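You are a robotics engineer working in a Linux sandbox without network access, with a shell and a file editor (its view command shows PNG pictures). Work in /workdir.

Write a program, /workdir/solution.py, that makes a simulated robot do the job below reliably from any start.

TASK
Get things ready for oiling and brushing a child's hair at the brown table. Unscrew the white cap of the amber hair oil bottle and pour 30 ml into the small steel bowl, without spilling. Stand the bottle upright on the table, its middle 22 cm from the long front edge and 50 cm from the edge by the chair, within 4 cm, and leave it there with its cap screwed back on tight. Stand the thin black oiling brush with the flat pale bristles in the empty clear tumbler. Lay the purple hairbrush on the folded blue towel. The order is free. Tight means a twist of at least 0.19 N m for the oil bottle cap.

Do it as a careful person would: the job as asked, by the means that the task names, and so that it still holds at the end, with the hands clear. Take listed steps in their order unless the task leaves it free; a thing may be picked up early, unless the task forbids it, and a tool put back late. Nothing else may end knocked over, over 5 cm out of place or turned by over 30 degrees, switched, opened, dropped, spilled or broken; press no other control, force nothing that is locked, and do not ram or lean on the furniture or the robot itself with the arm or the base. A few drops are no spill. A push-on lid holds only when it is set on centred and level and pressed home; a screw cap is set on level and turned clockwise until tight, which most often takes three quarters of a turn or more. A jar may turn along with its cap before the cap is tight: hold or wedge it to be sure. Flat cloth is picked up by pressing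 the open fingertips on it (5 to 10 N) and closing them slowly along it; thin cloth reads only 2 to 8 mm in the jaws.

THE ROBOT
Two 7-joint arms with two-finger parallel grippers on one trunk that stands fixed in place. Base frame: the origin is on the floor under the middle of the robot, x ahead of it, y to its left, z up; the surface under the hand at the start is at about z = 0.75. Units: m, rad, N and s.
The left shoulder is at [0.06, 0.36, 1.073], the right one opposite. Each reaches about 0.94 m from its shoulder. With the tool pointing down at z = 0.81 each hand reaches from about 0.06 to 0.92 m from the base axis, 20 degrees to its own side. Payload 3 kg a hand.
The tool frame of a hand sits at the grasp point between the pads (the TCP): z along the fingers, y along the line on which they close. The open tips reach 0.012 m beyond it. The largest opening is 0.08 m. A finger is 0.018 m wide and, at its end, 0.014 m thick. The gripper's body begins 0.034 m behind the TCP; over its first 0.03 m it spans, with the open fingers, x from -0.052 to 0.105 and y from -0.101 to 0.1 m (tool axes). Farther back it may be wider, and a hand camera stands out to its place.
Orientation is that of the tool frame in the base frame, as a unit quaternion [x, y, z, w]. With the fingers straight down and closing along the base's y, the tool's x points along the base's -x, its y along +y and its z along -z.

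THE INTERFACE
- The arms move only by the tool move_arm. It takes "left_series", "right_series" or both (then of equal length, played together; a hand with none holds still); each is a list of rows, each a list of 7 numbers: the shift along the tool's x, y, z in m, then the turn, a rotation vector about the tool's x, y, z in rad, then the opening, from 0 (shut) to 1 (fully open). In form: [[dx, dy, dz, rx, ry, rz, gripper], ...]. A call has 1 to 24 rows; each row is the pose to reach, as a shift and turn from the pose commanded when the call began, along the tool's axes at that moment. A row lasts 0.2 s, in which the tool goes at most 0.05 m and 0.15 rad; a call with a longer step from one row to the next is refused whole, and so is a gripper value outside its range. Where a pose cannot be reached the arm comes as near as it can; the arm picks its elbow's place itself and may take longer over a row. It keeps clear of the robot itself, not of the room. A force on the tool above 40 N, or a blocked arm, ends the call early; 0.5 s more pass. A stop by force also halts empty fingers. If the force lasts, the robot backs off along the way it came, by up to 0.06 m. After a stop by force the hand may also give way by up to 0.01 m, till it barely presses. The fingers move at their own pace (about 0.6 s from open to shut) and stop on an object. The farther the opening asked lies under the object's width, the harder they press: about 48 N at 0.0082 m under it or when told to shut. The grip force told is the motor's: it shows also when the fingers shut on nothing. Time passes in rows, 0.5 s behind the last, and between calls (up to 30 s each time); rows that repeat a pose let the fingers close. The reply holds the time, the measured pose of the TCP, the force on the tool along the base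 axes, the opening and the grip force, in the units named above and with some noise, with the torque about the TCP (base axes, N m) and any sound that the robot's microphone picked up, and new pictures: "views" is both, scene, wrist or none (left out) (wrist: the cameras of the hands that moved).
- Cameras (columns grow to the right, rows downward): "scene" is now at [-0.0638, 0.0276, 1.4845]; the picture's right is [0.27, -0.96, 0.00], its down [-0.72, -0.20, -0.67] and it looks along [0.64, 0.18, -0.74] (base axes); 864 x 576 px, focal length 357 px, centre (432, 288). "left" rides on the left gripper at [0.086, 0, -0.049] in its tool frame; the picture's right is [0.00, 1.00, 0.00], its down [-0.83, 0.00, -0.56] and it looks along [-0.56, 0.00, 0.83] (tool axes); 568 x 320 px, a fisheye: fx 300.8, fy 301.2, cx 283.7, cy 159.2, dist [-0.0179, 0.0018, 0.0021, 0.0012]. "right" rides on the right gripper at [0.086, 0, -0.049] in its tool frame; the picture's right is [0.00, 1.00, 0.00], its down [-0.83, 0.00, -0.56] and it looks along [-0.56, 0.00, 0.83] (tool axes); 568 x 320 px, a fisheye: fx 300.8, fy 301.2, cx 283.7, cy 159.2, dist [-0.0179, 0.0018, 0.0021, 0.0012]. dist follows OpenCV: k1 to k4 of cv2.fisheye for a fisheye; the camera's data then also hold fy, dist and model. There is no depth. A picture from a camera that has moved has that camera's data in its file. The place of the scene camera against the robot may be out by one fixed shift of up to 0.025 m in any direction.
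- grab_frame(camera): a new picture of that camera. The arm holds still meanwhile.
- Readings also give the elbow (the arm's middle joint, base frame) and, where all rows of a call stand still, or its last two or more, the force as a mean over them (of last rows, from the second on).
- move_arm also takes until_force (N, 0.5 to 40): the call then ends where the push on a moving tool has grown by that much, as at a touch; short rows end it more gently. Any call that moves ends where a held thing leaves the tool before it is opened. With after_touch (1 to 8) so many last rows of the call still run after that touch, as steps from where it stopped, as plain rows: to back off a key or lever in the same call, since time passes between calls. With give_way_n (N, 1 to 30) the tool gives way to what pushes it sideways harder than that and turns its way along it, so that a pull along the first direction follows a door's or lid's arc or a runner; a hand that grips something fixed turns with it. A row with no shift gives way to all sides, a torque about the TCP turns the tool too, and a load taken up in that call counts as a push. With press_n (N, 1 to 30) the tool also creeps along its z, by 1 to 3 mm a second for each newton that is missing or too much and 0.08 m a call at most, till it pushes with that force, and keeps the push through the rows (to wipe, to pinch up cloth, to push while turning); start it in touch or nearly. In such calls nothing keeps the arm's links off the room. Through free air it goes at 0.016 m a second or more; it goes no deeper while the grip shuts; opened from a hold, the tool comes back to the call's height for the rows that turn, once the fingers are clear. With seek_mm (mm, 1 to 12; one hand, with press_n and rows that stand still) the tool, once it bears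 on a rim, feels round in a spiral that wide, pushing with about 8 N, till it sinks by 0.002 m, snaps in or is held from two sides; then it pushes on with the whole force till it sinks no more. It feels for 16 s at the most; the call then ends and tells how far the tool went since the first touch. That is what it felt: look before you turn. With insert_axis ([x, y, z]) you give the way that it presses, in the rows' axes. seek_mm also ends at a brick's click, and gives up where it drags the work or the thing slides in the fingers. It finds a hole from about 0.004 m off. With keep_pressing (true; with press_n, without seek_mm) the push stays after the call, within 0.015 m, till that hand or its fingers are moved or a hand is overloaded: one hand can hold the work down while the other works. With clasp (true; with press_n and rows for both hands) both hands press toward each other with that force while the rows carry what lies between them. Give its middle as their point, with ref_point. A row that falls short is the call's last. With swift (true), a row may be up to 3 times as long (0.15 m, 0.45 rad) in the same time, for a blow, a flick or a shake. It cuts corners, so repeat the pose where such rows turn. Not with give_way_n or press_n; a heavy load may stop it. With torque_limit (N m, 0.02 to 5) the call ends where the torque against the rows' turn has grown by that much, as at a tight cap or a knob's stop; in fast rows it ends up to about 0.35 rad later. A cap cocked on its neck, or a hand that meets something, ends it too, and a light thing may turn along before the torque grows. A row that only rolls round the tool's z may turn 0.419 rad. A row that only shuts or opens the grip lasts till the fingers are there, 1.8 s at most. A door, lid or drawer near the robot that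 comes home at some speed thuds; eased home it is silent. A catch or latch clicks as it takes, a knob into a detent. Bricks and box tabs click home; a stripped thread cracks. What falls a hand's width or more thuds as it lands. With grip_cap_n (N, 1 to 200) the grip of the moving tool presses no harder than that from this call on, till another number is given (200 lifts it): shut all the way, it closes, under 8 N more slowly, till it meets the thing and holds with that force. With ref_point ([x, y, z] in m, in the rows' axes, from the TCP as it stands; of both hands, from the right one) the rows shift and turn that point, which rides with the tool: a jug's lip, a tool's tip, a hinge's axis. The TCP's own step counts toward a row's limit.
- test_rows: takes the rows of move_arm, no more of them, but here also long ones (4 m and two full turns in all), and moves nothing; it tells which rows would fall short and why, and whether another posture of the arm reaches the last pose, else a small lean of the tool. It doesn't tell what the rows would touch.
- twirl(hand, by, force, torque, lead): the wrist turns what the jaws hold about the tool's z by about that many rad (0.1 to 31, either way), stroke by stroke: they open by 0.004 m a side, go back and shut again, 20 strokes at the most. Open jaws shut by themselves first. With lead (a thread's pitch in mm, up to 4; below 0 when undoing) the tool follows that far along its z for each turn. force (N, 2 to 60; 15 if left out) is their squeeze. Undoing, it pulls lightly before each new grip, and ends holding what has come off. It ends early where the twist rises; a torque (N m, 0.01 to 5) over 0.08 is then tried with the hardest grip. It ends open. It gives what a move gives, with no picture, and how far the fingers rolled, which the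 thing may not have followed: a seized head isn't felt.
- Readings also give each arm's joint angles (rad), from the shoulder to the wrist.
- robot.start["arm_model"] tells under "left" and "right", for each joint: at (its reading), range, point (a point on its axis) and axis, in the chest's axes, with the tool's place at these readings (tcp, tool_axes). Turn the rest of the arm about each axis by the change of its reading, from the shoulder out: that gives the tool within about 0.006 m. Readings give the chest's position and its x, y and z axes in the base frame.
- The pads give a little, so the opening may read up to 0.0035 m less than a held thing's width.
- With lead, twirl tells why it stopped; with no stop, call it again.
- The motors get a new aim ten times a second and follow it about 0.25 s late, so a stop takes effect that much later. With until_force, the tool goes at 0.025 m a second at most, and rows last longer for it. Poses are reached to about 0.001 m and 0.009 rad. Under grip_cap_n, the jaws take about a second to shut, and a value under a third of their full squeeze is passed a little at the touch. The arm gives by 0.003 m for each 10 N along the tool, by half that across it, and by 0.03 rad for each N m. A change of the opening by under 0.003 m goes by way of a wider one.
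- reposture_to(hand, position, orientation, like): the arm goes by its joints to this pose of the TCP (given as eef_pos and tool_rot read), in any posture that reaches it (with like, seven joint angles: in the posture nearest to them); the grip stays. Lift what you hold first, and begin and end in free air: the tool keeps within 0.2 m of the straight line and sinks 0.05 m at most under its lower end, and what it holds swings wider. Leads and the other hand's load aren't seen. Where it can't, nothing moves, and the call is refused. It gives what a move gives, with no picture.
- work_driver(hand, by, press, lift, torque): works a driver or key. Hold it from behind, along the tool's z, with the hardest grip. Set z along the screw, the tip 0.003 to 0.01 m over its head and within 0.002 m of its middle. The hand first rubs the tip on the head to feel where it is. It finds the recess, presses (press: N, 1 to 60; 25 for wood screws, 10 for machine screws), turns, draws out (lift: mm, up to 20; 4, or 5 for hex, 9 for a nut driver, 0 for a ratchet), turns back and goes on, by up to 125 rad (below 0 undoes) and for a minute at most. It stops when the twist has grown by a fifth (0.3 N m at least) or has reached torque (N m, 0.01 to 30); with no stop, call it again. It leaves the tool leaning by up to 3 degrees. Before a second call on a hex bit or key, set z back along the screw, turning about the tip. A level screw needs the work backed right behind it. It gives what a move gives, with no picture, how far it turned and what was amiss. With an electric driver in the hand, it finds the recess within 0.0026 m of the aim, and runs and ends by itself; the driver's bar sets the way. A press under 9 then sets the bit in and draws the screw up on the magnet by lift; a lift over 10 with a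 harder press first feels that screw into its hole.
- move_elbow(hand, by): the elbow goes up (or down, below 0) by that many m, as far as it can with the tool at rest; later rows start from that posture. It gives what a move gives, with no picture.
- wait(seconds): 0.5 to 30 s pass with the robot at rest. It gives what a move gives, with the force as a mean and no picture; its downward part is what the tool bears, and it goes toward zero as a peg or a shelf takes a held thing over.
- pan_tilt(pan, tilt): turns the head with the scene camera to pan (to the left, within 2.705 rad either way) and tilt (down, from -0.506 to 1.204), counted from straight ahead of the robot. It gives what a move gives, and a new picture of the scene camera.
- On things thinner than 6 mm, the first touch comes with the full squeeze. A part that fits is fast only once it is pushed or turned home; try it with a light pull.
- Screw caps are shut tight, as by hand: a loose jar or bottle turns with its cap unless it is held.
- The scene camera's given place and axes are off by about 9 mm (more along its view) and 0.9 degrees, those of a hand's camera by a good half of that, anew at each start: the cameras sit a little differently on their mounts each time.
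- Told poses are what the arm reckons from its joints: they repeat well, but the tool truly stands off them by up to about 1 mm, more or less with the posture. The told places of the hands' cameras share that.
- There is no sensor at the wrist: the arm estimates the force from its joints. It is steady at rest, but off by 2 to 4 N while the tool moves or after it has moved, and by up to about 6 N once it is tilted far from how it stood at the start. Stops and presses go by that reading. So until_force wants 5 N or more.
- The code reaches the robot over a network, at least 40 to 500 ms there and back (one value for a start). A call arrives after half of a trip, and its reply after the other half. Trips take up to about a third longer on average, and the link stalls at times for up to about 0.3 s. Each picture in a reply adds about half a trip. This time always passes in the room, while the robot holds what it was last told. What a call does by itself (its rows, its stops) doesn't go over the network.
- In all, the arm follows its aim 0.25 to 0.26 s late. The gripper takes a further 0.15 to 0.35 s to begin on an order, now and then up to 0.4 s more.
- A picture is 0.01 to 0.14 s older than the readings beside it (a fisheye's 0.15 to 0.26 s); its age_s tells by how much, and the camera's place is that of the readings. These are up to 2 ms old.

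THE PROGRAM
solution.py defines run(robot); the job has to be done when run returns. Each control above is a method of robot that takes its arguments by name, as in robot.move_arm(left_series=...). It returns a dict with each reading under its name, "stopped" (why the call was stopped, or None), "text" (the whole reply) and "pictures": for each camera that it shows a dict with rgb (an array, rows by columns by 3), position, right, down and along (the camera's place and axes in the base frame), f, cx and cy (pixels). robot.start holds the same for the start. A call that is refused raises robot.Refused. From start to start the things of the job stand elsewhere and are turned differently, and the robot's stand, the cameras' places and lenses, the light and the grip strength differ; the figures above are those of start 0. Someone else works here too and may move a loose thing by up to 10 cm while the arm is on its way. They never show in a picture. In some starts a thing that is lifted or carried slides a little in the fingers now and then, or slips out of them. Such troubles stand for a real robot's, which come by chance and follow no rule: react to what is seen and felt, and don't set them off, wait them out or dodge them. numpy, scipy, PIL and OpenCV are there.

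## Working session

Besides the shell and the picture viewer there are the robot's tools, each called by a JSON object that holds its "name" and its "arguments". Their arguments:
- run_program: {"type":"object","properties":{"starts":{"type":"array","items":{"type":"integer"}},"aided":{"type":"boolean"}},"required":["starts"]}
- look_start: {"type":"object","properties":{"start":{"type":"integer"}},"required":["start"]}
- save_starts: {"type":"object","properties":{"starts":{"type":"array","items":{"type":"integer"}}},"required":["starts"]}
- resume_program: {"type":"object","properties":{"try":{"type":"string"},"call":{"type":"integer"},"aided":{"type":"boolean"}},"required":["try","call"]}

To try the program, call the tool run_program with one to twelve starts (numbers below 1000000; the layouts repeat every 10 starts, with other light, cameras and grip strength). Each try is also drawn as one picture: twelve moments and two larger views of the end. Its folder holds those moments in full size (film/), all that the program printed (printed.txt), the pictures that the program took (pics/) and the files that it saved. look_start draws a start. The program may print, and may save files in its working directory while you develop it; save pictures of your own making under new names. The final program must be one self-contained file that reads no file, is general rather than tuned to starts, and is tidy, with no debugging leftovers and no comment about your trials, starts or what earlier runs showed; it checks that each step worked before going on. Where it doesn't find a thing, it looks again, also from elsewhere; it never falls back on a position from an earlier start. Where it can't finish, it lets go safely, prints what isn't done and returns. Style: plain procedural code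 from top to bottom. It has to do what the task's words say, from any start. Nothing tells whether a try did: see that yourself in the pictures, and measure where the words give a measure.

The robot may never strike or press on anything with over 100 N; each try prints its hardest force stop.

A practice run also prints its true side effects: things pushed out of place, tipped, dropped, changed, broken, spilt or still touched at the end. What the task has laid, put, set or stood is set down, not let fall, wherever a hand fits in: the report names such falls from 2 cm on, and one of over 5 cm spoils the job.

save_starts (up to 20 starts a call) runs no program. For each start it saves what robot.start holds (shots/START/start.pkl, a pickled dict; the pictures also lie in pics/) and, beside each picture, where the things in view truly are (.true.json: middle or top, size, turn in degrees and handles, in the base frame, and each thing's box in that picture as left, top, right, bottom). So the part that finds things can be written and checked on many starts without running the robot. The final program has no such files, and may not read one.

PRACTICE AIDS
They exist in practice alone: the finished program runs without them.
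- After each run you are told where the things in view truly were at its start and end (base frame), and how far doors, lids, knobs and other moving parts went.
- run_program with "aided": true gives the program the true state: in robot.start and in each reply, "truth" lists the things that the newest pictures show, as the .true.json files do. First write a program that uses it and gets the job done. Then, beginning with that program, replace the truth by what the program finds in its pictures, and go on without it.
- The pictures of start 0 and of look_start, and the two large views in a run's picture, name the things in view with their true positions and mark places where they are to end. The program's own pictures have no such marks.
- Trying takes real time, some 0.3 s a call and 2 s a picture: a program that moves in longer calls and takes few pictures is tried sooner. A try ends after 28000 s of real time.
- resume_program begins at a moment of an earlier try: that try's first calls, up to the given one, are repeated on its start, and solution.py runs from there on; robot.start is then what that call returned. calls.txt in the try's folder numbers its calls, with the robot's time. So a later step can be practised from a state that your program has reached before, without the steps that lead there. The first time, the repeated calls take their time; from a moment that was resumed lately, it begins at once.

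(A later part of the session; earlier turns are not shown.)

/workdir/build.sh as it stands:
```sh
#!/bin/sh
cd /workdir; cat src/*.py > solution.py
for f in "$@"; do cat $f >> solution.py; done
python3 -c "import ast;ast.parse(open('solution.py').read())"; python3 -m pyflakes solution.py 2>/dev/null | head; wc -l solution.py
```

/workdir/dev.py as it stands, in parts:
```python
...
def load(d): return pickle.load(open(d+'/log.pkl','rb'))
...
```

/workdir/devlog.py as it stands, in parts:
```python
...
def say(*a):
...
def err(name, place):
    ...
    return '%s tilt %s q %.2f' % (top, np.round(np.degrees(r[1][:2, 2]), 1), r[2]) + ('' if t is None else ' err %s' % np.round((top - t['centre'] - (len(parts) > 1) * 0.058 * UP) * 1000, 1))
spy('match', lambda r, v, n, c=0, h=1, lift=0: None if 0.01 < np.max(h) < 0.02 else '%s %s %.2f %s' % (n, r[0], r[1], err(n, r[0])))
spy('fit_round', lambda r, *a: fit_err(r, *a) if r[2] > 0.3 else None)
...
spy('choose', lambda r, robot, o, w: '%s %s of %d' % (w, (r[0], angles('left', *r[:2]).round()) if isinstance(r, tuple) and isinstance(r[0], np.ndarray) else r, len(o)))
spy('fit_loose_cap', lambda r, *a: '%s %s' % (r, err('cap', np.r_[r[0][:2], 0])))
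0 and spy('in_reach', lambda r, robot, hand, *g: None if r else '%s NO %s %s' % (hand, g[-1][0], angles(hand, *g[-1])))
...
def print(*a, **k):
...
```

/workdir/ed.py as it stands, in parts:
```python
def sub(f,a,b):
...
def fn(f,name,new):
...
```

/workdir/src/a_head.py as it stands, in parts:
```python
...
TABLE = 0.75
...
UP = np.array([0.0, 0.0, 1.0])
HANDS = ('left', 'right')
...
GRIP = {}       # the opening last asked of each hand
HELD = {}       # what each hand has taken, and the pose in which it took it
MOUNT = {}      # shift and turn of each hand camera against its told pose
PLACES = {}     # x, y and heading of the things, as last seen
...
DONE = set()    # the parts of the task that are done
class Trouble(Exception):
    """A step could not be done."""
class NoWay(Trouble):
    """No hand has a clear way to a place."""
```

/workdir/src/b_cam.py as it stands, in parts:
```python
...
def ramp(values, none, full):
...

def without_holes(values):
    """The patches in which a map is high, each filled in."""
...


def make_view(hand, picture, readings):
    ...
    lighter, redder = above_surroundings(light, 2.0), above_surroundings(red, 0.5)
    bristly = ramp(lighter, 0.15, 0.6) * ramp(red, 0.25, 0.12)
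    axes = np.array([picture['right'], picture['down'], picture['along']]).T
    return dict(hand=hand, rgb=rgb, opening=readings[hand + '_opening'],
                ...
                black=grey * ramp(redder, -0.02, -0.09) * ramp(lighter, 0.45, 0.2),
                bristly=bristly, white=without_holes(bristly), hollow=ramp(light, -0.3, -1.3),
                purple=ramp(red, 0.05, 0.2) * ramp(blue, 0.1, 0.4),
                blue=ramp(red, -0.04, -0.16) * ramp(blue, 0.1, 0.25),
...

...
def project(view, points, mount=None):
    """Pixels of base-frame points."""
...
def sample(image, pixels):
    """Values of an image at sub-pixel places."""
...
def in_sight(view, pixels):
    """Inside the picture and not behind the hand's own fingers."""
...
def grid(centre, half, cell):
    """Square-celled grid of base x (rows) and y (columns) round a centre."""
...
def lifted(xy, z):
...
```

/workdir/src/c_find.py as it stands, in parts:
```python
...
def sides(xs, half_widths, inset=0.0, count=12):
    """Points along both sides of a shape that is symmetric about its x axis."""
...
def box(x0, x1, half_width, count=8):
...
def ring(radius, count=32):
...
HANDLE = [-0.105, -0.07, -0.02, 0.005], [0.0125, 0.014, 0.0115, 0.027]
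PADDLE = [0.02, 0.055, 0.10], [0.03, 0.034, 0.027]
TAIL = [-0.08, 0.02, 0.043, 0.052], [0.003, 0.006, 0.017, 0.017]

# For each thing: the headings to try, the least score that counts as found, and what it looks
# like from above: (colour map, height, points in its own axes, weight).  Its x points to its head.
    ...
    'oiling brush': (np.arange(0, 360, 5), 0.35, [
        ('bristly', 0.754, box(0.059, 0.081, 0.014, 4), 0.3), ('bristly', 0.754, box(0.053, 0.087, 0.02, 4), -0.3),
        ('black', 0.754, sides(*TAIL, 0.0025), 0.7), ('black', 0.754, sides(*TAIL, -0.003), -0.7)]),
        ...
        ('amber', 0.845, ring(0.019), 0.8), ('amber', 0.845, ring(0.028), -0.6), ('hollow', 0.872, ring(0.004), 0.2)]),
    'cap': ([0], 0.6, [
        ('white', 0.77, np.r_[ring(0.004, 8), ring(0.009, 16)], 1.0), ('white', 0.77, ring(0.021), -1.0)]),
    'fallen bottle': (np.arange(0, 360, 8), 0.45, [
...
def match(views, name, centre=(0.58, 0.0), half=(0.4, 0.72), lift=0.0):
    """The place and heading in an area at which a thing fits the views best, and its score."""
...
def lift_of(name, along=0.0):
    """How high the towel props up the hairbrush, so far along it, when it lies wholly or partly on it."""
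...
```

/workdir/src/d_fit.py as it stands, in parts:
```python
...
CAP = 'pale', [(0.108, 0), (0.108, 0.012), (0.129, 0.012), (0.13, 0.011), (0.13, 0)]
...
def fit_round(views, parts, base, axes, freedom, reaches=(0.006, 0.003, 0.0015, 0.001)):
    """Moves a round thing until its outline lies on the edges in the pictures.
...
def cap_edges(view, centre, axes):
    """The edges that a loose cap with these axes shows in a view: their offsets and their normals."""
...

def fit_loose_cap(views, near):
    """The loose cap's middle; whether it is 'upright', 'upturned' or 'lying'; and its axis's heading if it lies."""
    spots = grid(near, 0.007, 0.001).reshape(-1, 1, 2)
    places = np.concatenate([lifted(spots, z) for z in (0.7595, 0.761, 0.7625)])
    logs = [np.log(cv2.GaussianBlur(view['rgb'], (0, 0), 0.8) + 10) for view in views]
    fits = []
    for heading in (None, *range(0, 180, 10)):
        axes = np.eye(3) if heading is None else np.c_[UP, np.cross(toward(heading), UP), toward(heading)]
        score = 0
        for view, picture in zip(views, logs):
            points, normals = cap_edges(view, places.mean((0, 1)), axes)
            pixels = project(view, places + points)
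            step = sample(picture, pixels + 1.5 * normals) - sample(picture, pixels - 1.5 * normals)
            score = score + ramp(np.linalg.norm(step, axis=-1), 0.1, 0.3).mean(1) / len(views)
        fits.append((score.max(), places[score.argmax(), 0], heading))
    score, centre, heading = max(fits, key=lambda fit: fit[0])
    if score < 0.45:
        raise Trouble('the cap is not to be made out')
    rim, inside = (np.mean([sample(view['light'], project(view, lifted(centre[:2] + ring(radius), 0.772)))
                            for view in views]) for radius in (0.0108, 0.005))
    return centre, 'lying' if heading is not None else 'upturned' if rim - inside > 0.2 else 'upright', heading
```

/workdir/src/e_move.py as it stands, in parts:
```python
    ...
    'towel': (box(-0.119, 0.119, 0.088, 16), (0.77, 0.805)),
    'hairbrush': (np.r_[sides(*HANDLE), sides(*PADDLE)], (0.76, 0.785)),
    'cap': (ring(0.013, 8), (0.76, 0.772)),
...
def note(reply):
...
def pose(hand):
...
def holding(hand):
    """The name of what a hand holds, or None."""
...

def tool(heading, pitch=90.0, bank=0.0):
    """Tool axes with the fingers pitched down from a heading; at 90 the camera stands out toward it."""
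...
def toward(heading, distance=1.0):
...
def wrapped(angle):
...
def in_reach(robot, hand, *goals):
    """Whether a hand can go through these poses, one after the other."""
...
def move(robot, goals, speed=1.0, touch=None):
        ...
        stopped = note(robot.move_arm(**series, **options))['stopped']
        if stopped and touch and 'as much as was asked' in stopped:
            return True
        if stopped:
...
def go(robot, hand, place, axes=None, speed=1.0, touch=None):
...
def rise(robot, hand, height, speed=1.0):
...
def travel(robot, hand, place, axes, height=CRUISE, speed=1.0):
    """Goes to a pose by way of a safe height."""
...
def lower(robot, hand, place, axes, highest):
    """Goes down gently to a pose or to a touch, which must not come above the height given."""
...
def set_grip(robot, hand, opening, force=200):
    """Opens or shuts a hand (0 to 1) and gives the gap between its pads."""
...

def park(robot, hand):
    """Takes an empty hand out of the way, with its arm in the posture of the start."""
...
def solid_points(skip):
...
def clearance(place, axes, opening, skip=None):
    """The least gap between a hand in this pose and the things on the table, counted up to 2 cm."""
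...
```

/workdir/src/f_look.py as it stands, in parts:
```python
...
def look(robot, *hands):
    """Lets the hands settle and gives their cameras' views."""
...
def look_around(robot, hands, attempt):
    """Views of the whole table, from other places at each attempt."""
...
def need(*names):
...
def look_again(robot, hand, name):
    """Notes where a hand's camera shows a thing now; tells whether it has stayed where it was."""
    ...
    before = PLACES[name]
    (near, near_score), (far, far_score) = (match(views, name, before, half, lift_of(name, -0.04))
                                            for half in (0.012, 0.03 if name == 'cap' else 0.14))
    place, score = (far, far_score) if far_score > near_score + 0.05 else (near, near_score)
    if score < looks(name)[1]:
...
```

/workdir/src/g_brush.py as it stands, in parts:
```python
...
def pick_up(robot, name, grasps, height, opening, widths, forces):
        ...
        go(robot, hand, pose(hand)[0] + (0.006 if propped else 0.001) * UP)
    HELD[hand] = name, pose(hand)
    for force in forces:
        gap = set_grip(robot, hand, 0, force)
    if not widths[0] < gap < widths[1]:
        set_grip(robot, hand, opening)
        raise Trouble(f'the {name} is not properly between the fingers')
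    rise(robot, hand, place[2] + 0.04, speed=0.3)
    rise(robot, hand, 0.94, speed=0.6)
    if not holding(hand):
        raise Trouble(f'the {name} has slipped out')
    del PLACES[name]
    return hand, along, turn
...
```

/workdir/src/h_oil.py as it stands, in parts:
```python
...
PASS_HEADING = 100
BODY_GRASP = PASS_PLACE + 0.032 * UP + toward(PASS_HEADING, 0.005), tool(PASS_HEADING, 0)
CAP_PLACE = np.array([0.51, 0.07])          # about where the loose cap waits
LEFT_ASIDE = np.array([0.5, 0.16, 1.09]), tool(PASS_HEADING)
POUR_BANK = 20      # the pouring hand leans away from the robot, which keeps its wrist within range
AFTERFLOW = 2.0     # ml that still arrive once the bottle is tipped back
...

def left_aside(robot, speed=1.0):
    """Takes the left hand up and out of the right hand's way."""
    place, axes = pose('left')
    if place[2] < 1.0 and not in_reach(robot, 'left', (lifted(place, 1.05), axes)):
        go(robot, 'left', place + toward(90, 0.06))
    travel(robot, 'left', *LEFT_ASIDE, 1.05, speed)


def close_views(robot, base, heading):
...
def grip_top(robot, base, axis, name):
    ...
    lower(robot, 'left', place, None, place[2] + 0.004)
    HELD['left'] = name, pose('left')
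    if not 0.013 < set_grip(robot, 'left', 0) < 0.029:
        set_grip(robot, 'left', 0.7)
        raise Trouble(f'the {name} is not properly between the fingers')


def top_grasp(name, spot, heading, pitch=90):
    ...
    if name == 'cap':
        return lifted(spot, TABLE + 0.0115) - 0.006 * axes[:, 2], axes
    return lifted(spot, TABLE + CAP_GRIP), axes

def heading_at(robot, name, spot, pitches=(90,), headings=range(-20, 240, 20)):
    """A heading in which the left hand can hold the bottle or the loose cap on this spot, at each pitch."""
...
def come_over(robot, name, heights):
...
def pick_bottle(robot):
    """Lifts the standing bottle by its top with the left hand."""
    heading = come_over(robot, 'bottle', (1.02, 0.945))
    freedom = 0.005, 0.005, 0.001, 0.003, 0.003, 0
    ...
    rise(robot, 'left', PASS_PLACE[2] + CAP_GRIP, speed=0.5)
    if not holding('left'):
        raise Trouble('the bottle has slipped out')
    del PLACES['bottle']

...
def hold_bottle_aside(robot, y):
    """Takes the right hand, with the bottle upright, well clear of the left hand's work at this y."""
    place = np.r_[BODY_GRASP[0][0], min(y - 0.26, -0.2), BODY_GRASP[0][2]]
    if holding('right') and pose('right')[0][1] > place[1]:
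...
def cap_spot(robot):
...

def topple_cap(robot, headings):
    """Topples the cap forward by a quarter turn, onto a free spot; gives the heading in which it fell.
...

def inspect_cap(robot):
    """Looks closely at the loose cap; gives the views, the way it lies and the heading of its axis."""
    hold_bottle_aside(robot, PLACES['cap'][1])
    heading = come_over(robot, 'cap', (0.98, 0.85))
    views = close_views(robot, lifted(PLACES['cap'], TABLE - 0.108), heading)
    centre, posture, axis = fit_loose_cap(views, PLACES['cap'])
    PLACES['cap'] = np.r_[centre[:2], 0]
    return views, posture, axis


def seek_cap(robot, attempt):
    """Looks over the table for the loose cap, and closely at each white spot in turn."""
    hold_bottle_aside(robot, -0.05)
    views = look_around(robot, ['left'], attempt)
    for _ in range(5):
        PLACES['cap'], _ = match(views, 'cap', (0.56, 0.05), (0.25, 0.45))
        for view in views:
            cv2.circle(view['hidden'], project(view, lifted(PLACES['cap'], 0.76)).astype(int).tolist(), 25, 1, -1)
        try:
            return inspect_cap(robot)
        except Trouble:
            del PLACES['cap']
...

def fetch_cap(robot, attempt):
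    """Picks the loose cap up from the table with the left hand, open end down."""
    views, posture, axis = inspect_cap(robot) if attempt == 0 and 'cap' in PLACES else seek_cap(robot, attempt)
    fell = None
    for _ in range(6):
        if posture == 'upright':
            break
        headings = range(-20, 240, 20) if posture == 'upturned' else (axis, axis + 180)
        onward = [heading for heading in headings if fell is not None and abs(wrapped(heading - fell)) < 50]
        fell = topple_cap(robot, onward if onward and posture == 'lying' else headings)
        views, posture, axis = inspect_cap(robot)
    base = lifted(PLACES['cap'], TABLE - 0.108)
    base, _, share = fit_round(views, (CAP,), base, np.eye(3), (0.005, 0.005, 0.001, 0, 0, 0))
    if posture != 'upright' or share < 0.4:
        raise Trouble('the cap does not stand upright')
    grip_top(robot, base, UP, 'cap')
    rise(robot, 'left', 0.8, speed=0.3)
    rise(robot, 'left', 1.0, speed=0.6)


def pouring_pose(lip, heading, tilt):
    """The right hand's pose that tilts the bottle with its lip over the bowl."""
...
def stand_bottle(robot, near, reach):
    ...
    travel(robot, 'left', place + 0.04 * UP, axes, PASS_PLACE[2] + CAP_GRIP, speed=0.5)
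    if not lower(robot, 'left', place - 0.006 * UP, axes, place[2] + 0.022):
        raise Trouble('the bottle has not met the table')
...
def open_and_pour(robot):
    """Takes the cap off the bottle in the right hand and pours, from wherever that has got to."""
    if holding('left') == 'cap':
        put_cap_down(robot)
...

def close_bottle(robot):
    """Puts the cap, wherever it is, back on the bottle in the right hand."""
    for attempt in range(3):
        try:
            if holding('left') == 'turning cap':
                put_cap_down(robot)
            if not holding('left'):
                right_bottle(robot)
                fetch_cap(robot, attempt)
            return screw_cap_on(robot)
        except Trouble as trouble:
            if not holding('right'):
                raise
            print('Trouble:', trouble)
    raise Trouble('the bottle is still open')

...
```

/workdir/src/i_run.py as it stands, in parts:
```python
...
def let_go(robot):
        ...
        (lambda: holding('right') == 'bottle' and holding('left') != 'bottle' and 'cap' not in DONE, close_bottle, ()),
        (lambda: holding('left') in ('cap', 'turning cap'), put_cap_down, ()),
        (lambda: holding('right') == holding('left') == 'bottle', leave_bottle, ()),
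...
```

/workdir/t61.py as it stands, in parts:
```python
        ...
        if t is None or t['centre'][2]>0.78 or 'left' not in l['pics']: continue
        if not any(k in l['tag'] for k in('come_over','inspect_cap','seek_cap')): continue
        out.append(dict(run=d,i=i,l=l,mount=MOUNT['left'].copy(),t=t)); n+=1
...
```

```bash
cd /workdir; cp -r src src_025; cat ed.py; python3 - <<'E'
from ed import *
# cameras / finder
fn('b','without_holes','')
sub('b',"""    bristly = ramp(lighter, 0.15, 0.6) * ramp(red, 0.25, 0.12)
""","")
sub('b',"""                bristly=bristly, white=without_holes(bristly), hollow=ramp(light, -0.3, -1.3),
""","""                white=ramp(lighter, 0.15, 0.6) * ramp(red, 0.25, 0.12), hollow=ramp(light, -0.3, -1.3),
""")
sub('c',"""        ('bristly', 0.754, box(0.059, 0.081, 0.014, 4), 0.3), ('bristly', 0.754, box(0.053, 0.087, 0.02, 4), -0.3),""",
"""        ('white', 0.754, box(0.059, 0.081, 0.014, 4), 0.3), ('white', 0.754, box(0.053, 0.087, 0.02, 4), -0.3),""")
sub('c',"""    'cap': ([0], 0.6, [
        ('white', 0.77, np.r_[ring(0.004, 8), ring(0.009, 16)], 1.0), ('white', 0.77, ring(0.021), -1.0)]),""",
"""    'cap': ([0], 0.4, [
        ('grey', 0.768, CAP_DISC, 1.0), ('grey', 0.765, ring(0.022), -0.8),
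        ('white', 0.768, CAP_DISC, 0.3), ('white', 0.765, ring(0.022), -0.6)]),""")
sub('c',"""TAIL = [-0.08, 0.02, 0.043, 0.052], [0.003, 0.006, 0.017, 0.017]
""","""TAIL = [-0.08, 0.02, 0.043, 0.052], [0.003, 0.006, 0.017, 0.017]
CAP_DISC = np.r_[ring(0.004, 8), ring(0.009, 16)]
""")
fn('d','fit_loose_cap','''def fit_loose_cap(views, near):
    """How well a loose cap fits the views near a place; its middle; and its axis's heading if it lies on its side."""
    spots = grid(near, 0.025, 0.001).reshape(-1, 1, 2)
    grey = np.mean([sample(view['grey'], project(view, lifted(spots + ring(0.007, 12), 0.768)))
                    for view in views], axis=(0, 2))
    likely = np.argsort(np.linalg.norm(spots[:, 0] - near[:2], axis=1) - 0.05 * grey)[:300]
    places = np.concatenate([lifted(spots[likely], z) for z in (0.7595, 0.761, 0.7625)])
    logs = [np.log(cv2.GaussianBlur(view['rgb'], (0, 0), 0.8) + 10) for view in views]
    fits = []
    for heading in (None, *range(0, 180, 10)):
        axes = np.eye(3) if heading is None else np.c_[UP, np.cross(toward(heading), UP), toward(heading)]
        score = 0
        for view, picture in zip(views, logs):
            points, normals = cap_edges(view, places.mean((0, 1)), axes)
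            pixels = project(view, places + points)
            step = sample(picture, pixels + 1.5 * normals) - sample(picture, pixels - 1.5 * normals)
            score = score + ramp(np.linalg.norm(step, axis=-1), 0.1, 0.3).mean(1) / len(views)
        score *= np.tile(ramp(grey[likely], 0.3, 0.7), 3)
        fits.append((score.max(), np.r_[places[score.argmax(), 0, :2], 0], heading))
    return max(fits, key=lambda fit: fit[0])


def is_upturned(views, centre):
    """Whether a standing cap shows its shaded inside."""
    rim, inside = (np.mean([sample(view['light'], project(view, lifted(centre[:2] + ring(radius), 0.772)))
                            for view in views]) for radius in (0.0108, 0.005))
    return rim - inside > 0.2


def cap_candidates(views):
    """The places at which views of the whole table may show the loose cap, the likeliest first."""
    fits = []
    for _ in range(14):
        spot = lifted(match(views, 'cap', (0.56, 0.05), (0.25, 0.45))[0], 0.76)
        showing = [view for view in views if in_sight(view, project(view, spot))]
        for view in showing:
            cv2.circle(view['hidden'], project(view, spot).astype(int).tolist(), 20, 1, -1)
        if showing and np.linalg.norm(spot[:2] - PLACES['bowl'][:2]) > 0.04:
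            fits.append(fit_loose_cap(showing, spot))
    return [place for score, place, _ in sorted(fits, key=lambda fit: -fit[0]) if score > 0.6]
''')
sub('e',"""        if stopped and touch and 'as much as was asked' in stopped:
""","""        check_hands()
        if stopped and touch and 'as much as was asked' in stopped:
""")
sub('e',"""def tool(heading, pitch=90.0, bank=0.0):""",'''def check_hands():
    """Raises a Trouble when a shut hand has lost what it took."""
    for hand in list(HELD):
        if GRIP[hand] == 0 and not holding(hand):
            name, _ = HELD.pop(hand)
            PLACES.pop(name, None)
            raise Trouble(f'the {name} has slipped out of the {hand} hand')


def tool(heading, pitch=90.0, bank=0.0):''')
sub('f',"""    (near, near_score), (far, far_score) = (match(views, name, before, half, lift_of(name, -0.04))
                                            for half in (0.012, 0.03 if name == 'cap' else 0.14))
""","""    (near, near_score), (far, far_score) = (match(views, name, before, half, lift_of(name, -0.04))
                                            for half in (0.012, 0.14))
""")
sub('g',"""    if not holding(hand):
        raise Trouble(f'the {name} has slipped out')
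""","")
sub('h',"""    if not holding('left'):
        raise Trouble('the bottle has slipped out')
""","")
sub('h',"""CAP_PLACE = np.array([0.51, 0.07])          # about where the loose cap waits
LEFT_ASIDE = np.array([0.5, 0.16, 1.09]), tool(PASS_HEADING)
""","""CAP_PLACE = np.array([0.51, 0.04])          # about where the loose cap waits
HEADINGS = range(-20, 240, 10)              # those in which the left hand can point down
""")
fn('h','left_aside','''def left_aside(robot, speed=1.0):
    """Takes the left hand up and out of the right hand's way; with the cap it stays over the bare table."""
    place, axes = pose('left')
    if place[2] < 1.0 and not in_reach(robot, 'left', (lifted(place, 1.05), axes)):
        go(robot, 'left', place + toward(90, 0.06))
    aside = lifted(CAP_PLACE if holding('left') else (0.5, 0.16), 1.09)
    travel(robot, 'left', aside, tool(PASS_HEADING), 1.05, speed)
''')
sub('h',"headings=range(-20, 240, 20)):","headings=HEADINGS):")
fn('h','come_over','''def come_over_bottle(robot):
    """Comes down over the standing bottle with the left hand, looking anew; gives the hand's heading."""
    need('bottle')
    GRIP['left'] = 0.7
    for _ in range(4):
        heading = heading_at(robot, 'bottle', PLACES['bottle'])
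        travel(robot, 'left', lifted(PLACES['bottle'], 1.02), tool(heading), 1.02)
        if look_again(robot, 'left', 'bottle'):
            go(robot, 'left', lifted(PLACES['bottle'], 0.945))
            if look_again(robot, 'left', 'bottle'):
                return heading
    raise Trouble('the bottle does not stay in its place')
''')
sub('h',"come_over(robot, 'bottle', (1.02, 0.945))","come_over_bottle(robot)")
sub('h',"min(y - 0.26, -0.2)","min(y - 0.34, -0.3)")
fn('h','topple_cap','''def come_over_cap(robot, toppling=()):
    """Brings the left hand near the loose cap, upright where there is room; gives its heading and pitch.

    With headings for toppling the cap, the hand leans in one of these if it can.
    """
    hold_bottle_aside(robot, PLACES['cap'][1])
    GRIP['left'] = 0.7
    for pitch, headings in ((50, toppling), (90, HEADINGS), (70, HEADINGS), (50, HEADINGS)):
        try:
            heading = heading_at(robot, 'cap', PLACES['cap'], (pitch,), headings)
        except NoWay:
            continue
        place, axes = top_grasp('cap', PLACES['cap'], heading, pitch)
        travel(robot, 'left', place - 0.09 * axes[:, 2], axes, 1.02)
        return heading, pitch
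    raise NoWay('there is no clear way to the cap')


def locate_cap(views):
    """Notes where close views show the loose cap; gives its axis's heading if it lies on its side."""
    score, place, axis = fit_loose_cap(views, PLACES.pop('cap'))
    if score < 0.7:
        raise Trouble('the cap is not to be made out')
    PLACES['cap'] = place
    return axis


def move_cap(robot, toppling=()):
    """Moves the loose cap to a free spot; gives the heading in which it was toppled, or None.

    To topple it by a quarter turn, the fingers lean one way to take it and the other way to set it down.
    """
    left_aside(robot)
    spot = cap_spot(robot)
    landing = heading_at(robot, 'cap', spot, (114, 50))
    heading, pitch = come_over_cap(robot, toppling)
    topples = pitch == 50 and heading in toppling
    locate_cap(look(robot, 'left'))
    place, axes = top_grasp('cap', PLACES['cap'], heading, pitch)
    go(robot, 'left', place - 0.09 * axes[:, 2])
    lower(robot, 'left', place, axes, place[2] + 0.004)
    take(robot, 'left', 'cap', (0.018, 0.029))
    go(robot, 'left', place - 0.05 * axes[:, 2], speed=0.3)
    set_cap_down(robot, spot, landing, 114 if topples else pitch, 0.88)
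    return landing if topples else None
''')
fn('h','inspect_cap','''def inspect_cap(robot):
    """Looks closely at the loose cap from above; gives the views and its axis's heading if it lies on its side."""
    for _ in range(3):
        heading, pitch = come_over_cap(robot)
        locate_cap(look(robot, 'left'))
        if pitch == 90:
            views = close_views(robot, lifted(PLACES['cap'], TABLE - 0.108), heading)
            return views, locate_cap(views)
        move_cap(robot)
    raise Trouble('there is no room above the cap')
''')
fn('h','seek_cap','''def seek_cap(robot, attempt):
    """Looks over the table for the loose cap, and closely at the likeliest spots in turn."""
    hold_bottle_aside(robot, 0)
    for place in cap_candidates(look_around(robot, ['left'], attempt))[:3]:
        PLACES['cap'] = place
        try:
            return inspect_cap(robot)
        except Trouble:
            PLACES.pop('cap', None)
    raise Trouble('the cap is not to be seen')
''')
fn('h','fetch_cap','''def fetch_cap(robot, attempt):
    """Picks the loose cap up from the table with the left hand, toppling it until its open end is down."""
    views, axis = inspect_cap(robot) if 'cap' in PLACES else seek_cap(robot, attempt)
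    fell = None
    for _ in range(7):
        if axis is None and not is_upturned(views, PLACES['cap']):
            break
        headings = HEADINGS if axis is None else (axis, axis + 180)
        onward = [heading for heading in headings if fell is not None and abs(wrapped(heading - fell)) < 50]
        fell = move_cap(robot, onward if onward and axis is not None else headings)
        views, axis = inspect_cap(robot)
    else:
        raise Trouble('the cap does not come to stand upright')
    base = lifted(PLACES['cap'], TABLE - 0.108)
    base, _, share = fit_round(views, (CAP,), base, np.eye(3), (0.005, 0.005, 0.001, 0, 0, 0))
    if share < 0.4:
        raise Trouble('the cap is not to be made out')
    grip_top(robot, base, UP, 'cap')
    rise(robot, 'left', 0.8, speed=0.3)
    rise(robot, 'left', 1.0, speed=0.6)
''')
fn('h','close_bottle','''def close_bottle(robot):
    """Puts the cap, wherever it is, back on the bottle in the right hand."""
    for attempt in range(5):
        try:
            if holding('left'):
                put_cap_down(robot)
            right_bottle(robot)
            fetch_cap(robot, attempt)
            return screw_cap_on(robot)
        except Trouble as trouble:
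            if not holding('right'):
                raise
            print('Trouble:', trouble)
    raise Trouble('the bottle is still open')
''')
sub('h',"""    HELD['left'] = name, pose('left')
    if not 0.013 < set_grip(robot, 'left', 0) < 0.029:
        set_grip(robot, 'left', 0.7)
        raise Trouble(f'the {name} is not properly between the fingers')
""","""    take(robot, 'left', name, (0.013, 0.029))
""")
sub('g',"""    HELD[hand] = name, pose(hand)
    for force in forces:
        gap = set_grip(robot, hand, 0, force)
    if not widths[0] < gap < widths[1]:
        set_grip(robot, hand, opening)
        raise Trouble(f'the {name} is not properly between the fingers')
""","""    take(robot, hand, name, widths, forces)
""")
sub('e',"""def park(robot, hand):""",'''def take(robot, hand, name, widths, forces=(200,)):
    """Shuts a hand on a thing with these forces in turn; opens it again unless the gap is within the widths."""
    opening = GRIP[hand]
    HELD[hand] = name, pose(hand)
    for force in forces:
        gap = set_grip(robot, hand, 0, force)
    if not widths[0] < gap < widths[1]:
        set_grip(robot, hand, opening)
        raise Trouble(f'the {name} is not properly between the fingers')


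def park(robot, hand):''')
sub('h',"place - 0.006 * UP, axes, place[2] + 0.022","place - 0.012 * UP, axes, place[2] + 0.022")
sub('i',"holding('left') in ('cap', 'turning cap')","holding('left') == 'cap'")
E
grep -n "bristly\|turning cap\|LEFT_ASIDE\|topple_cap" src/*.py x*.py devlog.py; sed -n 8,24p src/b_cam.py
```

```text
def sub(f,a,b):
    f='/workdir/src/'+[x for x in __import__('os').listdir('/workdir/src') if x.startswith(f)][0]
    s=open(f).read(); assert s.count(a)==1,(f,a,s.count(a)); open(f,'w').write(s.replace(a,b))
def fn(f,name,new):
    import re,os
    f='/workdir/src/'+[x for x in os.listdir('/workdir/src') if x.startswith(f)][0]
    s=open(f).read(); m=re.search(r'^def '+name+r'\(.*?(?=^\S|\Z)',s,re.S|re.M); 
    body=re.search(r'^def '+name+r'\(.*\n(?:(?:[ \t].*)?\n)*',s,re.M); old=body.group(0); tail=len(old)-len(old.rstrip('\n'))
    open(f,'w').write(s.replace(old,(new.strip('\n')+'\n'*tail) if new.strip() else ''))
x5.py:19:        h=topple_cap(robot,[(0,h)] if h is not None else [(0,a) for a in range(-20,240,20)]); say('landing',h); shots(100)
def softened(errors):
    """Errors shrunk so that gross ones count little in a least-squares fit."""
    return np.sign(errors) * np.sqrt(np.log1p(errors ** 2))


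def above_surroundings(values, spread):
    """How far values lie above the median round them; this takes out glare and shadow."""
    coded = np.clip(values * 127 / spread + 128, 0, 255).astype(np.uint8)
    return values - (cv2.medianBlur(coded, 121) - 127.5) * spread / 127


def make_view(hand, picture, readings):
    """A hand camera's picture with its told pose, its lens and its maps of the telling colours."""
    rgb = np.ascontiguousarray(picture['rgb']).astype(np.float32)
    logs = np.log(cv2.GaussianBlur(rgb, (0, 0), 0.7) + 10)
    red, blue = logs[..., 0] - logs[..., 1], logs[..., 2] - logs[..., 1]
    light = logs.mean(2) - np.median(logs[:230].mean(2))
```

```bash
cd /workdir; python3 - <<'E'
from ed import *
sub('h',"""        except Trouble:
            PLACES.pop('cap', None)
""","""        except Trouble:
            if holding('left'):
                raise
            PLACES.pop('cap', None)
""")
s=open('devlog.py').read()
s=s.replace("""'%s %s' % (r, err('cap', np.r_[r[0][:2], 0])))""","""'%.2f %s %s %s' % (*r, err('cap', r[1])))""")
s=s.replace("if 0.01 < np.max(h) < 0.02 else","if 0.01 < np.max(h) < 0.02 or n == 'cap' else")
open('devlog.py','w').write(s)
E
cat x7.py x6.py; sed -n 208,218p runs/025_start19/calls.txt; python3 - <<'E'
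from dev import *
L=load('runs/025_start19'); print(L[61]['places']); print(np.load('runs/025_start19/mount.npy'))
E
```

```text
def experiment(robot):
    MOUNT.update(left=np.zeros(6), right=np.zeros(6)); GRIP.update(left=0.6,right=0)
    note(robot.wait(seconds=0.5)); HELD['right']='bottle',pose('right')
    right_bottle(robot); go(robot,'right',np.array([0.45,-0.36,0.95]),tool(70,0),speed=0.5)
    s=-np.sign(NOW['right_joint angles'][6]); say(NOW['right_joint angles'])
    for k in range(2):
        note(robot.move_arm(right_series=[[0,0,0,0,0,s*1.4*(i+1)/20,0] for i in range(20)])); say(NOW['right_joint angles'],pose('right')[1][:,0])
    robot.wait(seconds=30); robot.wait(seconds=30)
def experiment(robot):
    _run(robot)
    if 'oil' not in DONE or 'bottle' not in DONE: return
    c=lifted(PLACES['bowl'],0.779); options=[]
    for hand in HANDS:
        for h in range(0,360,20):
            for s in (90,-90):
                p=c+toward(h+s,0.037); gap=clearance(p,tool(h),0.4,'bowl')
                if gap>0.004:
                    hh=100 if hand=='right' else 260
                    options.append((wrist_strain(hand,p,tool(h))-50*gap+(hand=='left'),hand,[(lifted(p,1.0),tool(h)),(p,tool(h))],(hand,h,s)))
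    hand,h,s=choose(robot,options,'dump'); p=c+toward(h+s,0.037); GRIP[hand]=0.4
    travel(robot,hand,p+0.03*UP,tool(h),1.02); go(robot,hand,p,speed=0.3); set_grip(robot,hand,0,30)
    rise(robot,hand,0.97,speed=0.2); hh=bearing(hand,p)-SIDE[hand]*100; q=np.array([0.47,-0.2 if hand=='right' else 0.0,0.97])
    go(robot,hand,q,tool(hh),speed=0.25); go(robot,hand,q-0.08*UP,tool(hh,-20),speed=0.4); robot.wait(seconds=15); look(robot,hand)
208 355.1 s move_arm
209 357.2 s wait
210 357.4 s grab_frame
211 357.8 s test_rows
212 359.5 s move_arm
213 361.4 s move_arm
214 365.9 s move_arm
215 368.4 s move_arm
216 369.9 s move_arm
217 370.1 s test_rows
218 372.0 s move_arm
{'table': array([0.566, 0.06 , 0.   ]), 'towel': array([ 0.482,  0.332, 90.   ]), 'tumbler': array([0.698, 0.23 , 0.   ]), 'bowl': array([ 0.531, -0.064,  0.   ]), 'hairbrush': array([ 0.485,  0.321, 91.   ]), 'standing brush': array([0.698, 0.23 , 0.   ]), 'cap': array([0.51, 0.09, 0.  ])}
[[ 0.0019 -0.0063  0.0039 -0.0028 -0.0031 -0.0005]
 [ 0.0042  0.0032 -0.0096  0.0036  0.007  -0.0001]]
```

```bash
cd /workdir; cat > x9.py <<'E'
def experiment(robot):
    MOUNT.update(zip(HANDS, np.array([[ 0.0019,-0.0063,0.0039,-0.0028,-0.0031,-0.0005],[ 0.0042,0.0032,-0.0096,0.0036,0.007,-0.0001]]))); GRIP.update(left=0.6,right=0)
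    note(robot.wait(seconds=0.5)); HELD['right']='bottle',pose('right')
    array=np.array
    PLACES.update({'table': array([0.566, 0.06 , 0.   ]), 'towel': array([ 0.482,  0.332, 90.   ]), 'tumbler': array([0.698, 0.23 , 0.   ]), 'bowl': array([ 0.531, -0.064,  0.   ]), 'hairbrush': array([ 0.485,  0.321, 91.   ]), 'standing brush': array([0.698, 0.23 , 0.   ]), 'cap': array([0.51, 0.09, 0.  ])})
    DONE.update(('oil','bowl'))
    try:
        close_bottle(robot); take_bottle_back(robot); stand_bottle(robot, PLACES['table'], 0.02); park(robot,'left')
    except Trouble as t: say('FAILED',t)
E
python3 - <<'E'
from dev import *
for f in 'efgh': exec(open(glob.glob(f'src/{f}_*.py')[0]).read())
array=np.array
PLACES.update({'table': array([0.566, 0.06 , 0.   ]), 'towel': array([ 0.482,  0.332, 90.   ]), 'tumbler': array([0.698, 0.23 , 0.   ]), 'bowl': array([ 0.531, -0.064,  0.   ]), 'hairbrush': array([ 0.485,  0.321, 91.   ]), 'standing brush': array([0.698, 0.23 , 0.   ])})
for p in (90,70,50):
    print(p,[(h,round(1000*clearance(*top_grasp('cap',(0.524,0.196),h,p),0.7,'cap'))) for h in range(0,200,10)])
E
```

```text
90 [(0, -12), (10, -24), (20, -34), (30, -35), (40, -35), (50, -36), (60, -35), (70, -34), (80, -25), (90, -16), (100, -21), (110, -31), (120, -31), (130, -31), (140, -32), (150, -31), (160, -30), (170, -21), (180, -12), (190, -24)]
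70 [(0, -32), (10, -29), (20, -33), (30, -36), (40, -33), (50, -25), (60, -16), (70, -10), (80, -7), (90, -8), (100, -15), (110, -19), (120, -21), (130, -23), (140, -23), (150, -23), (160, -21), (170, -16), (180, -15), (190, -17)]
50 [(0, -32), (10, -30), (20, -27), (30, -23), (40, -24), (50, -19), (60, -11), (70, -4), (80, -4), (90, -7), (100, -5), (110, -2), (120, -9), (130, -22), (140, -36), (150, -34), (160, -36), (170, -53), (180, -47), (190, -43)]
```

```bash
cd /workdir; python3 - <<'E'
from dev import *
for f in 'efgh': exec(open(glob.glob(f'src/{f}_*.py')[0]).read())
array=np.array
PLACES.update({'towel': array([ 0.482,  0.332, 90.   ]), 'hairbrush': array([ 0.485,  0.321, 91.   ])})
L=load('runs/025_start19'); print(L[70]['all']['hairbrush'],L[70]['all']['folded hand towel'])
for h in (70,80,90,100,110):
    place,axes=top_grasp('cap',(0.524,0.196),h,50)
    P=solid_points('cap'); points=(P-place)@axes; fingers=0.048
    boxes = (((-0.036, -0.102, -0.3), (0.036, 0.102, -0.034)), ((-0.054, -0.032, -0.3), (0.106, 0.032, -0.034)),
             ((-0.055, -0.055, -0.3), (0.055, 0.055, -0.1)), ((-0.01, -fingers, -0.1), (0.01, fingers, 0.012)))
    print(h,[(round(1000*g.min()),P[g.argmin()].round(3).tolist()) for g in [np.maximum(low - points, points - high).max(1) for low, high in boxes]])
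E
```

```text
{'name': 'hairbrush', 'centre': [0.486, 0.318, 0.825], 'size': [0.234, 0.068, 0.04], 'yaw': 91.0, 'tilt': 3, 'foot_top_z': [0.803, 0.847], 'handles': [[0.488, 0.248, 0.814]]} {'name': 'folded hand towel', 'centre': [0.49, 0.33, 0.777], 'size': [0.238, 0.176, 0.055], 'yaw': -90.0, 'tilt': 0, 'foot_top_z': [0.74, 0.813]}
70 [(-4, [0.429, 0.213, 0.805]), (-2, [0.499, 0.216, 0.84]), (47, [0.474, 0.216, 0.84]), (-2, [0.488, 0.213, 0.77])]
80 [(6, [0.417, 0.213, 0.805]), (-4, [0.499, 0.216, 0.84]), (53, [0.474, 0.216, 0.84]), (2, [0.476, 0.213, 0.77])]
90 [(14, [0.474, 0.216, 0.815]), (-7, [0.499, 0.216, 0.84]), (59, [0.474, 0.216, 0.84]), (8, [0.5, 0.213, 0.77])]
100 [(12, [0.57, 0.213, 0.805]), (-5, [0.499, 0.216, 0.84]), (61, [0.499, 0.216, 0.84]), (2, [0.57, 0.213, 0.77])]
110 [(7, [0.57, 0.213, 0.805]), (-2, [0.499, 0.216, 0.84]), (64, [0.499, 0.216, 0.84]), (-1, [0.558, 0.213, 0.77])]
```

```bash
cd /workdir; python3 - <<'E'
from ed import *
sub('e',"(np.r_[sides(*HANDLE), sides(*PADDLE)], (0.76, 0.785))","(np.r_[sides(*HANDLE), sides(*PADDLE)], (0.76, np.repeat((0.773, 0.788), 24)))")
sub('h',"TABLE + 0.0115) - 0.006 * axes","TABLE + 0.0115) - 0.008 * axes")
E
python3 - <<'E'
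from dev import *
for f in 'efgh': exec(open(glob.glob(f'src/{f}_*.py')[0]).read())
array=np.array
PLACES.update({'towel': array([ 0.482,  0.332, 90.   ]), 'hairbrush': array([ 0.485,  0.321, 91.   ])})
for p in (70,50):
    print(p,[(h,round(1000*clearance(*top_grasp('cap',(0.524,0.196),h,p),0.7,'cap'),1)) for h in range(60,130,10)])
E
./build.sh devlog.py x9.py
```

```text
70 [(60, np.float64(-20.5)), (70, np.float64(-11.7)), (80, np.float64(-4.6)), (90, np.float64(-7.6)), (100, np.float64(-11.2)), (110, np.float64(-11.1)), (120, np.float64(-10.3))]
50 [(60, np.float64(-11.4)), (70, np.float64(-1.9)), (80, np.float64(1.1)), (90, np.float64(4.1)), (100, np.float64(2.2)), (110, np.float64(-1.3)), (120, np.float64(-6.4))]
1740 solution.py
```

{"name": "resume_program", "arguments": {"try": "025_start19", "call": 216, "aided": true}}

```text
start 19: the program ran to its end; ended at 1246 s after 381 calls; force stops 0; side effects: oil is still touched; oil/cap is still touched; picture: runs/026_start19/film.png
truly, at the start (base frame, m): hair oil bottle middle [0.581, 0.13, 0.811], turned -36.0 degrees; steel oil bowl middle [0.53, -0.07, 0.769], turned -90.0 degrees; table front strip top [0.478, 0.19, 0.75], turned -90.0 degrees; oiling brush middle [0.41, -0.18, 0.754], turned -177.0 degrees; tumbler middle [0.699, 0.231, 0.796], turned 17.0 degrees; hairbrush middle [0.392, 0.032, 0.77], turned 81.0 degrees; folded hand towel middle [0.49, 0.33, 0.777], turned -90.0 degrees; hair band middle [0.725, -0.153, 0.752]; oil bottle cap middle [0.581, 0.13, 0.869], turned -36.0 degrees; hair piece middle [0.66, -0.275, 0.753], its own corners [[0.641, -0.135, 0.753], [0.621, -0.375, 0.753], [0.693, -0.415, 0.753], [0.679, -0.135, 0.753]], 100% lying open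; pin box lid middle [0.828, -0.158, 0.774], turned to -0.0 degrees (shut 0.0, open 115.0); pin box middle [0.828, -0.157, 0.76], turned -34.0 degrees; talc bottle cap middle [0.972, -0.153, 0.889], turned -36.0 degrees; section clip jaw middle [0.82, -0.29, 0.758], turned to -0.0 degrees (shut 0.0, open 26.0); dressing comb middle [0.72, -0.028, 0.752], turned -20.0 degrees; section clip middle [0.82, -0.285, 0.751], turned -86.0 degrees
truly, at the end (base frame, m): hair oil bottle middle [0.491, -0.022, 0.972], turned -157.0 degrees; steel oil bowl middle [0.53, -0.07, 0.769], turned -90.0 degrees; table front strip top [0.478, 0.19, 0.75], turned -90.0 degrees; oiling brush middle [0.707, 0.209, 0.832], turned 111.0 degrees; tumbler middle [0.699, 0.231, 0.796], turned 17.0 degrees; hairbrush middle [0.486, 0.318, 0.825], turned 91.0 degrees; folded hand towel middle [0.49, 0.33, 0.777], turned -90.0 degrees; oil bottle cap middle [0.489, -0.024, 1.08], turned -76.0 degrees; dressing comb middle [0.72, -0.028, 0.752], turned -20.0 degrees; hair band middle [0.725, -0.153, 0.752]; orange hair clip jaw middle [0.789, 0.013, 0.758], turned to -0.0 degrees (shut 0.0, open 26.0); orange hair clip middle [0.788, 0.015, 0.751], turned -61.0 degrees; hair piece middle [0.66, -0.275, 0.753], its own corners [[0.641, -0.135, 0.753], [0.621, -0.375, 0.753], [0.693, -0.415, 0.753], [0.679, -0.135, 0.753]], 100% lying open; pin box lid middle [0.828, -0.158, 0.774], turned to -0.0 degrees (shut 0.0, open 115.0); charging plug middle [0.674, 0.295, 0.753], turned 141.0 degrees; hair band middle [0.845, -0.089, 0.752]
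truly, parts that move: pin box lid turns from 0 (shut) to 115 (open) degrees: -0 at the start, -0 to -0 on the way, -0 at the end; section clip jaw turns from 0 (shut) to 26 (open) degrees: -0 at the start, -0 to -0 on the way, -0 at the end; orange hair clip jaw turns from 0 (shut) to 26 (open) degrees: -0 at the start, -0 to -0 on the way, -0 at the end; card wallet flap turns from 0 (shut) to 170 (open) degrees: -0 at the start, -0 to -0 on the way, -0 at the end; radio tuning knob turns from 0 (shut) to 270 (open) degrees: 0 at the start, 0 to 0 on the way, 0 at the end; radio volume knob turns from 0 (shut) to 270 (open) degrees: 0 at the start, 0 to 0 on the way, 0 at the end; right arm of the glasses turns from 0 (shut) to 78 (open) degrees: -0 at the start, -0 to -0 on the way, -0 at the end
```

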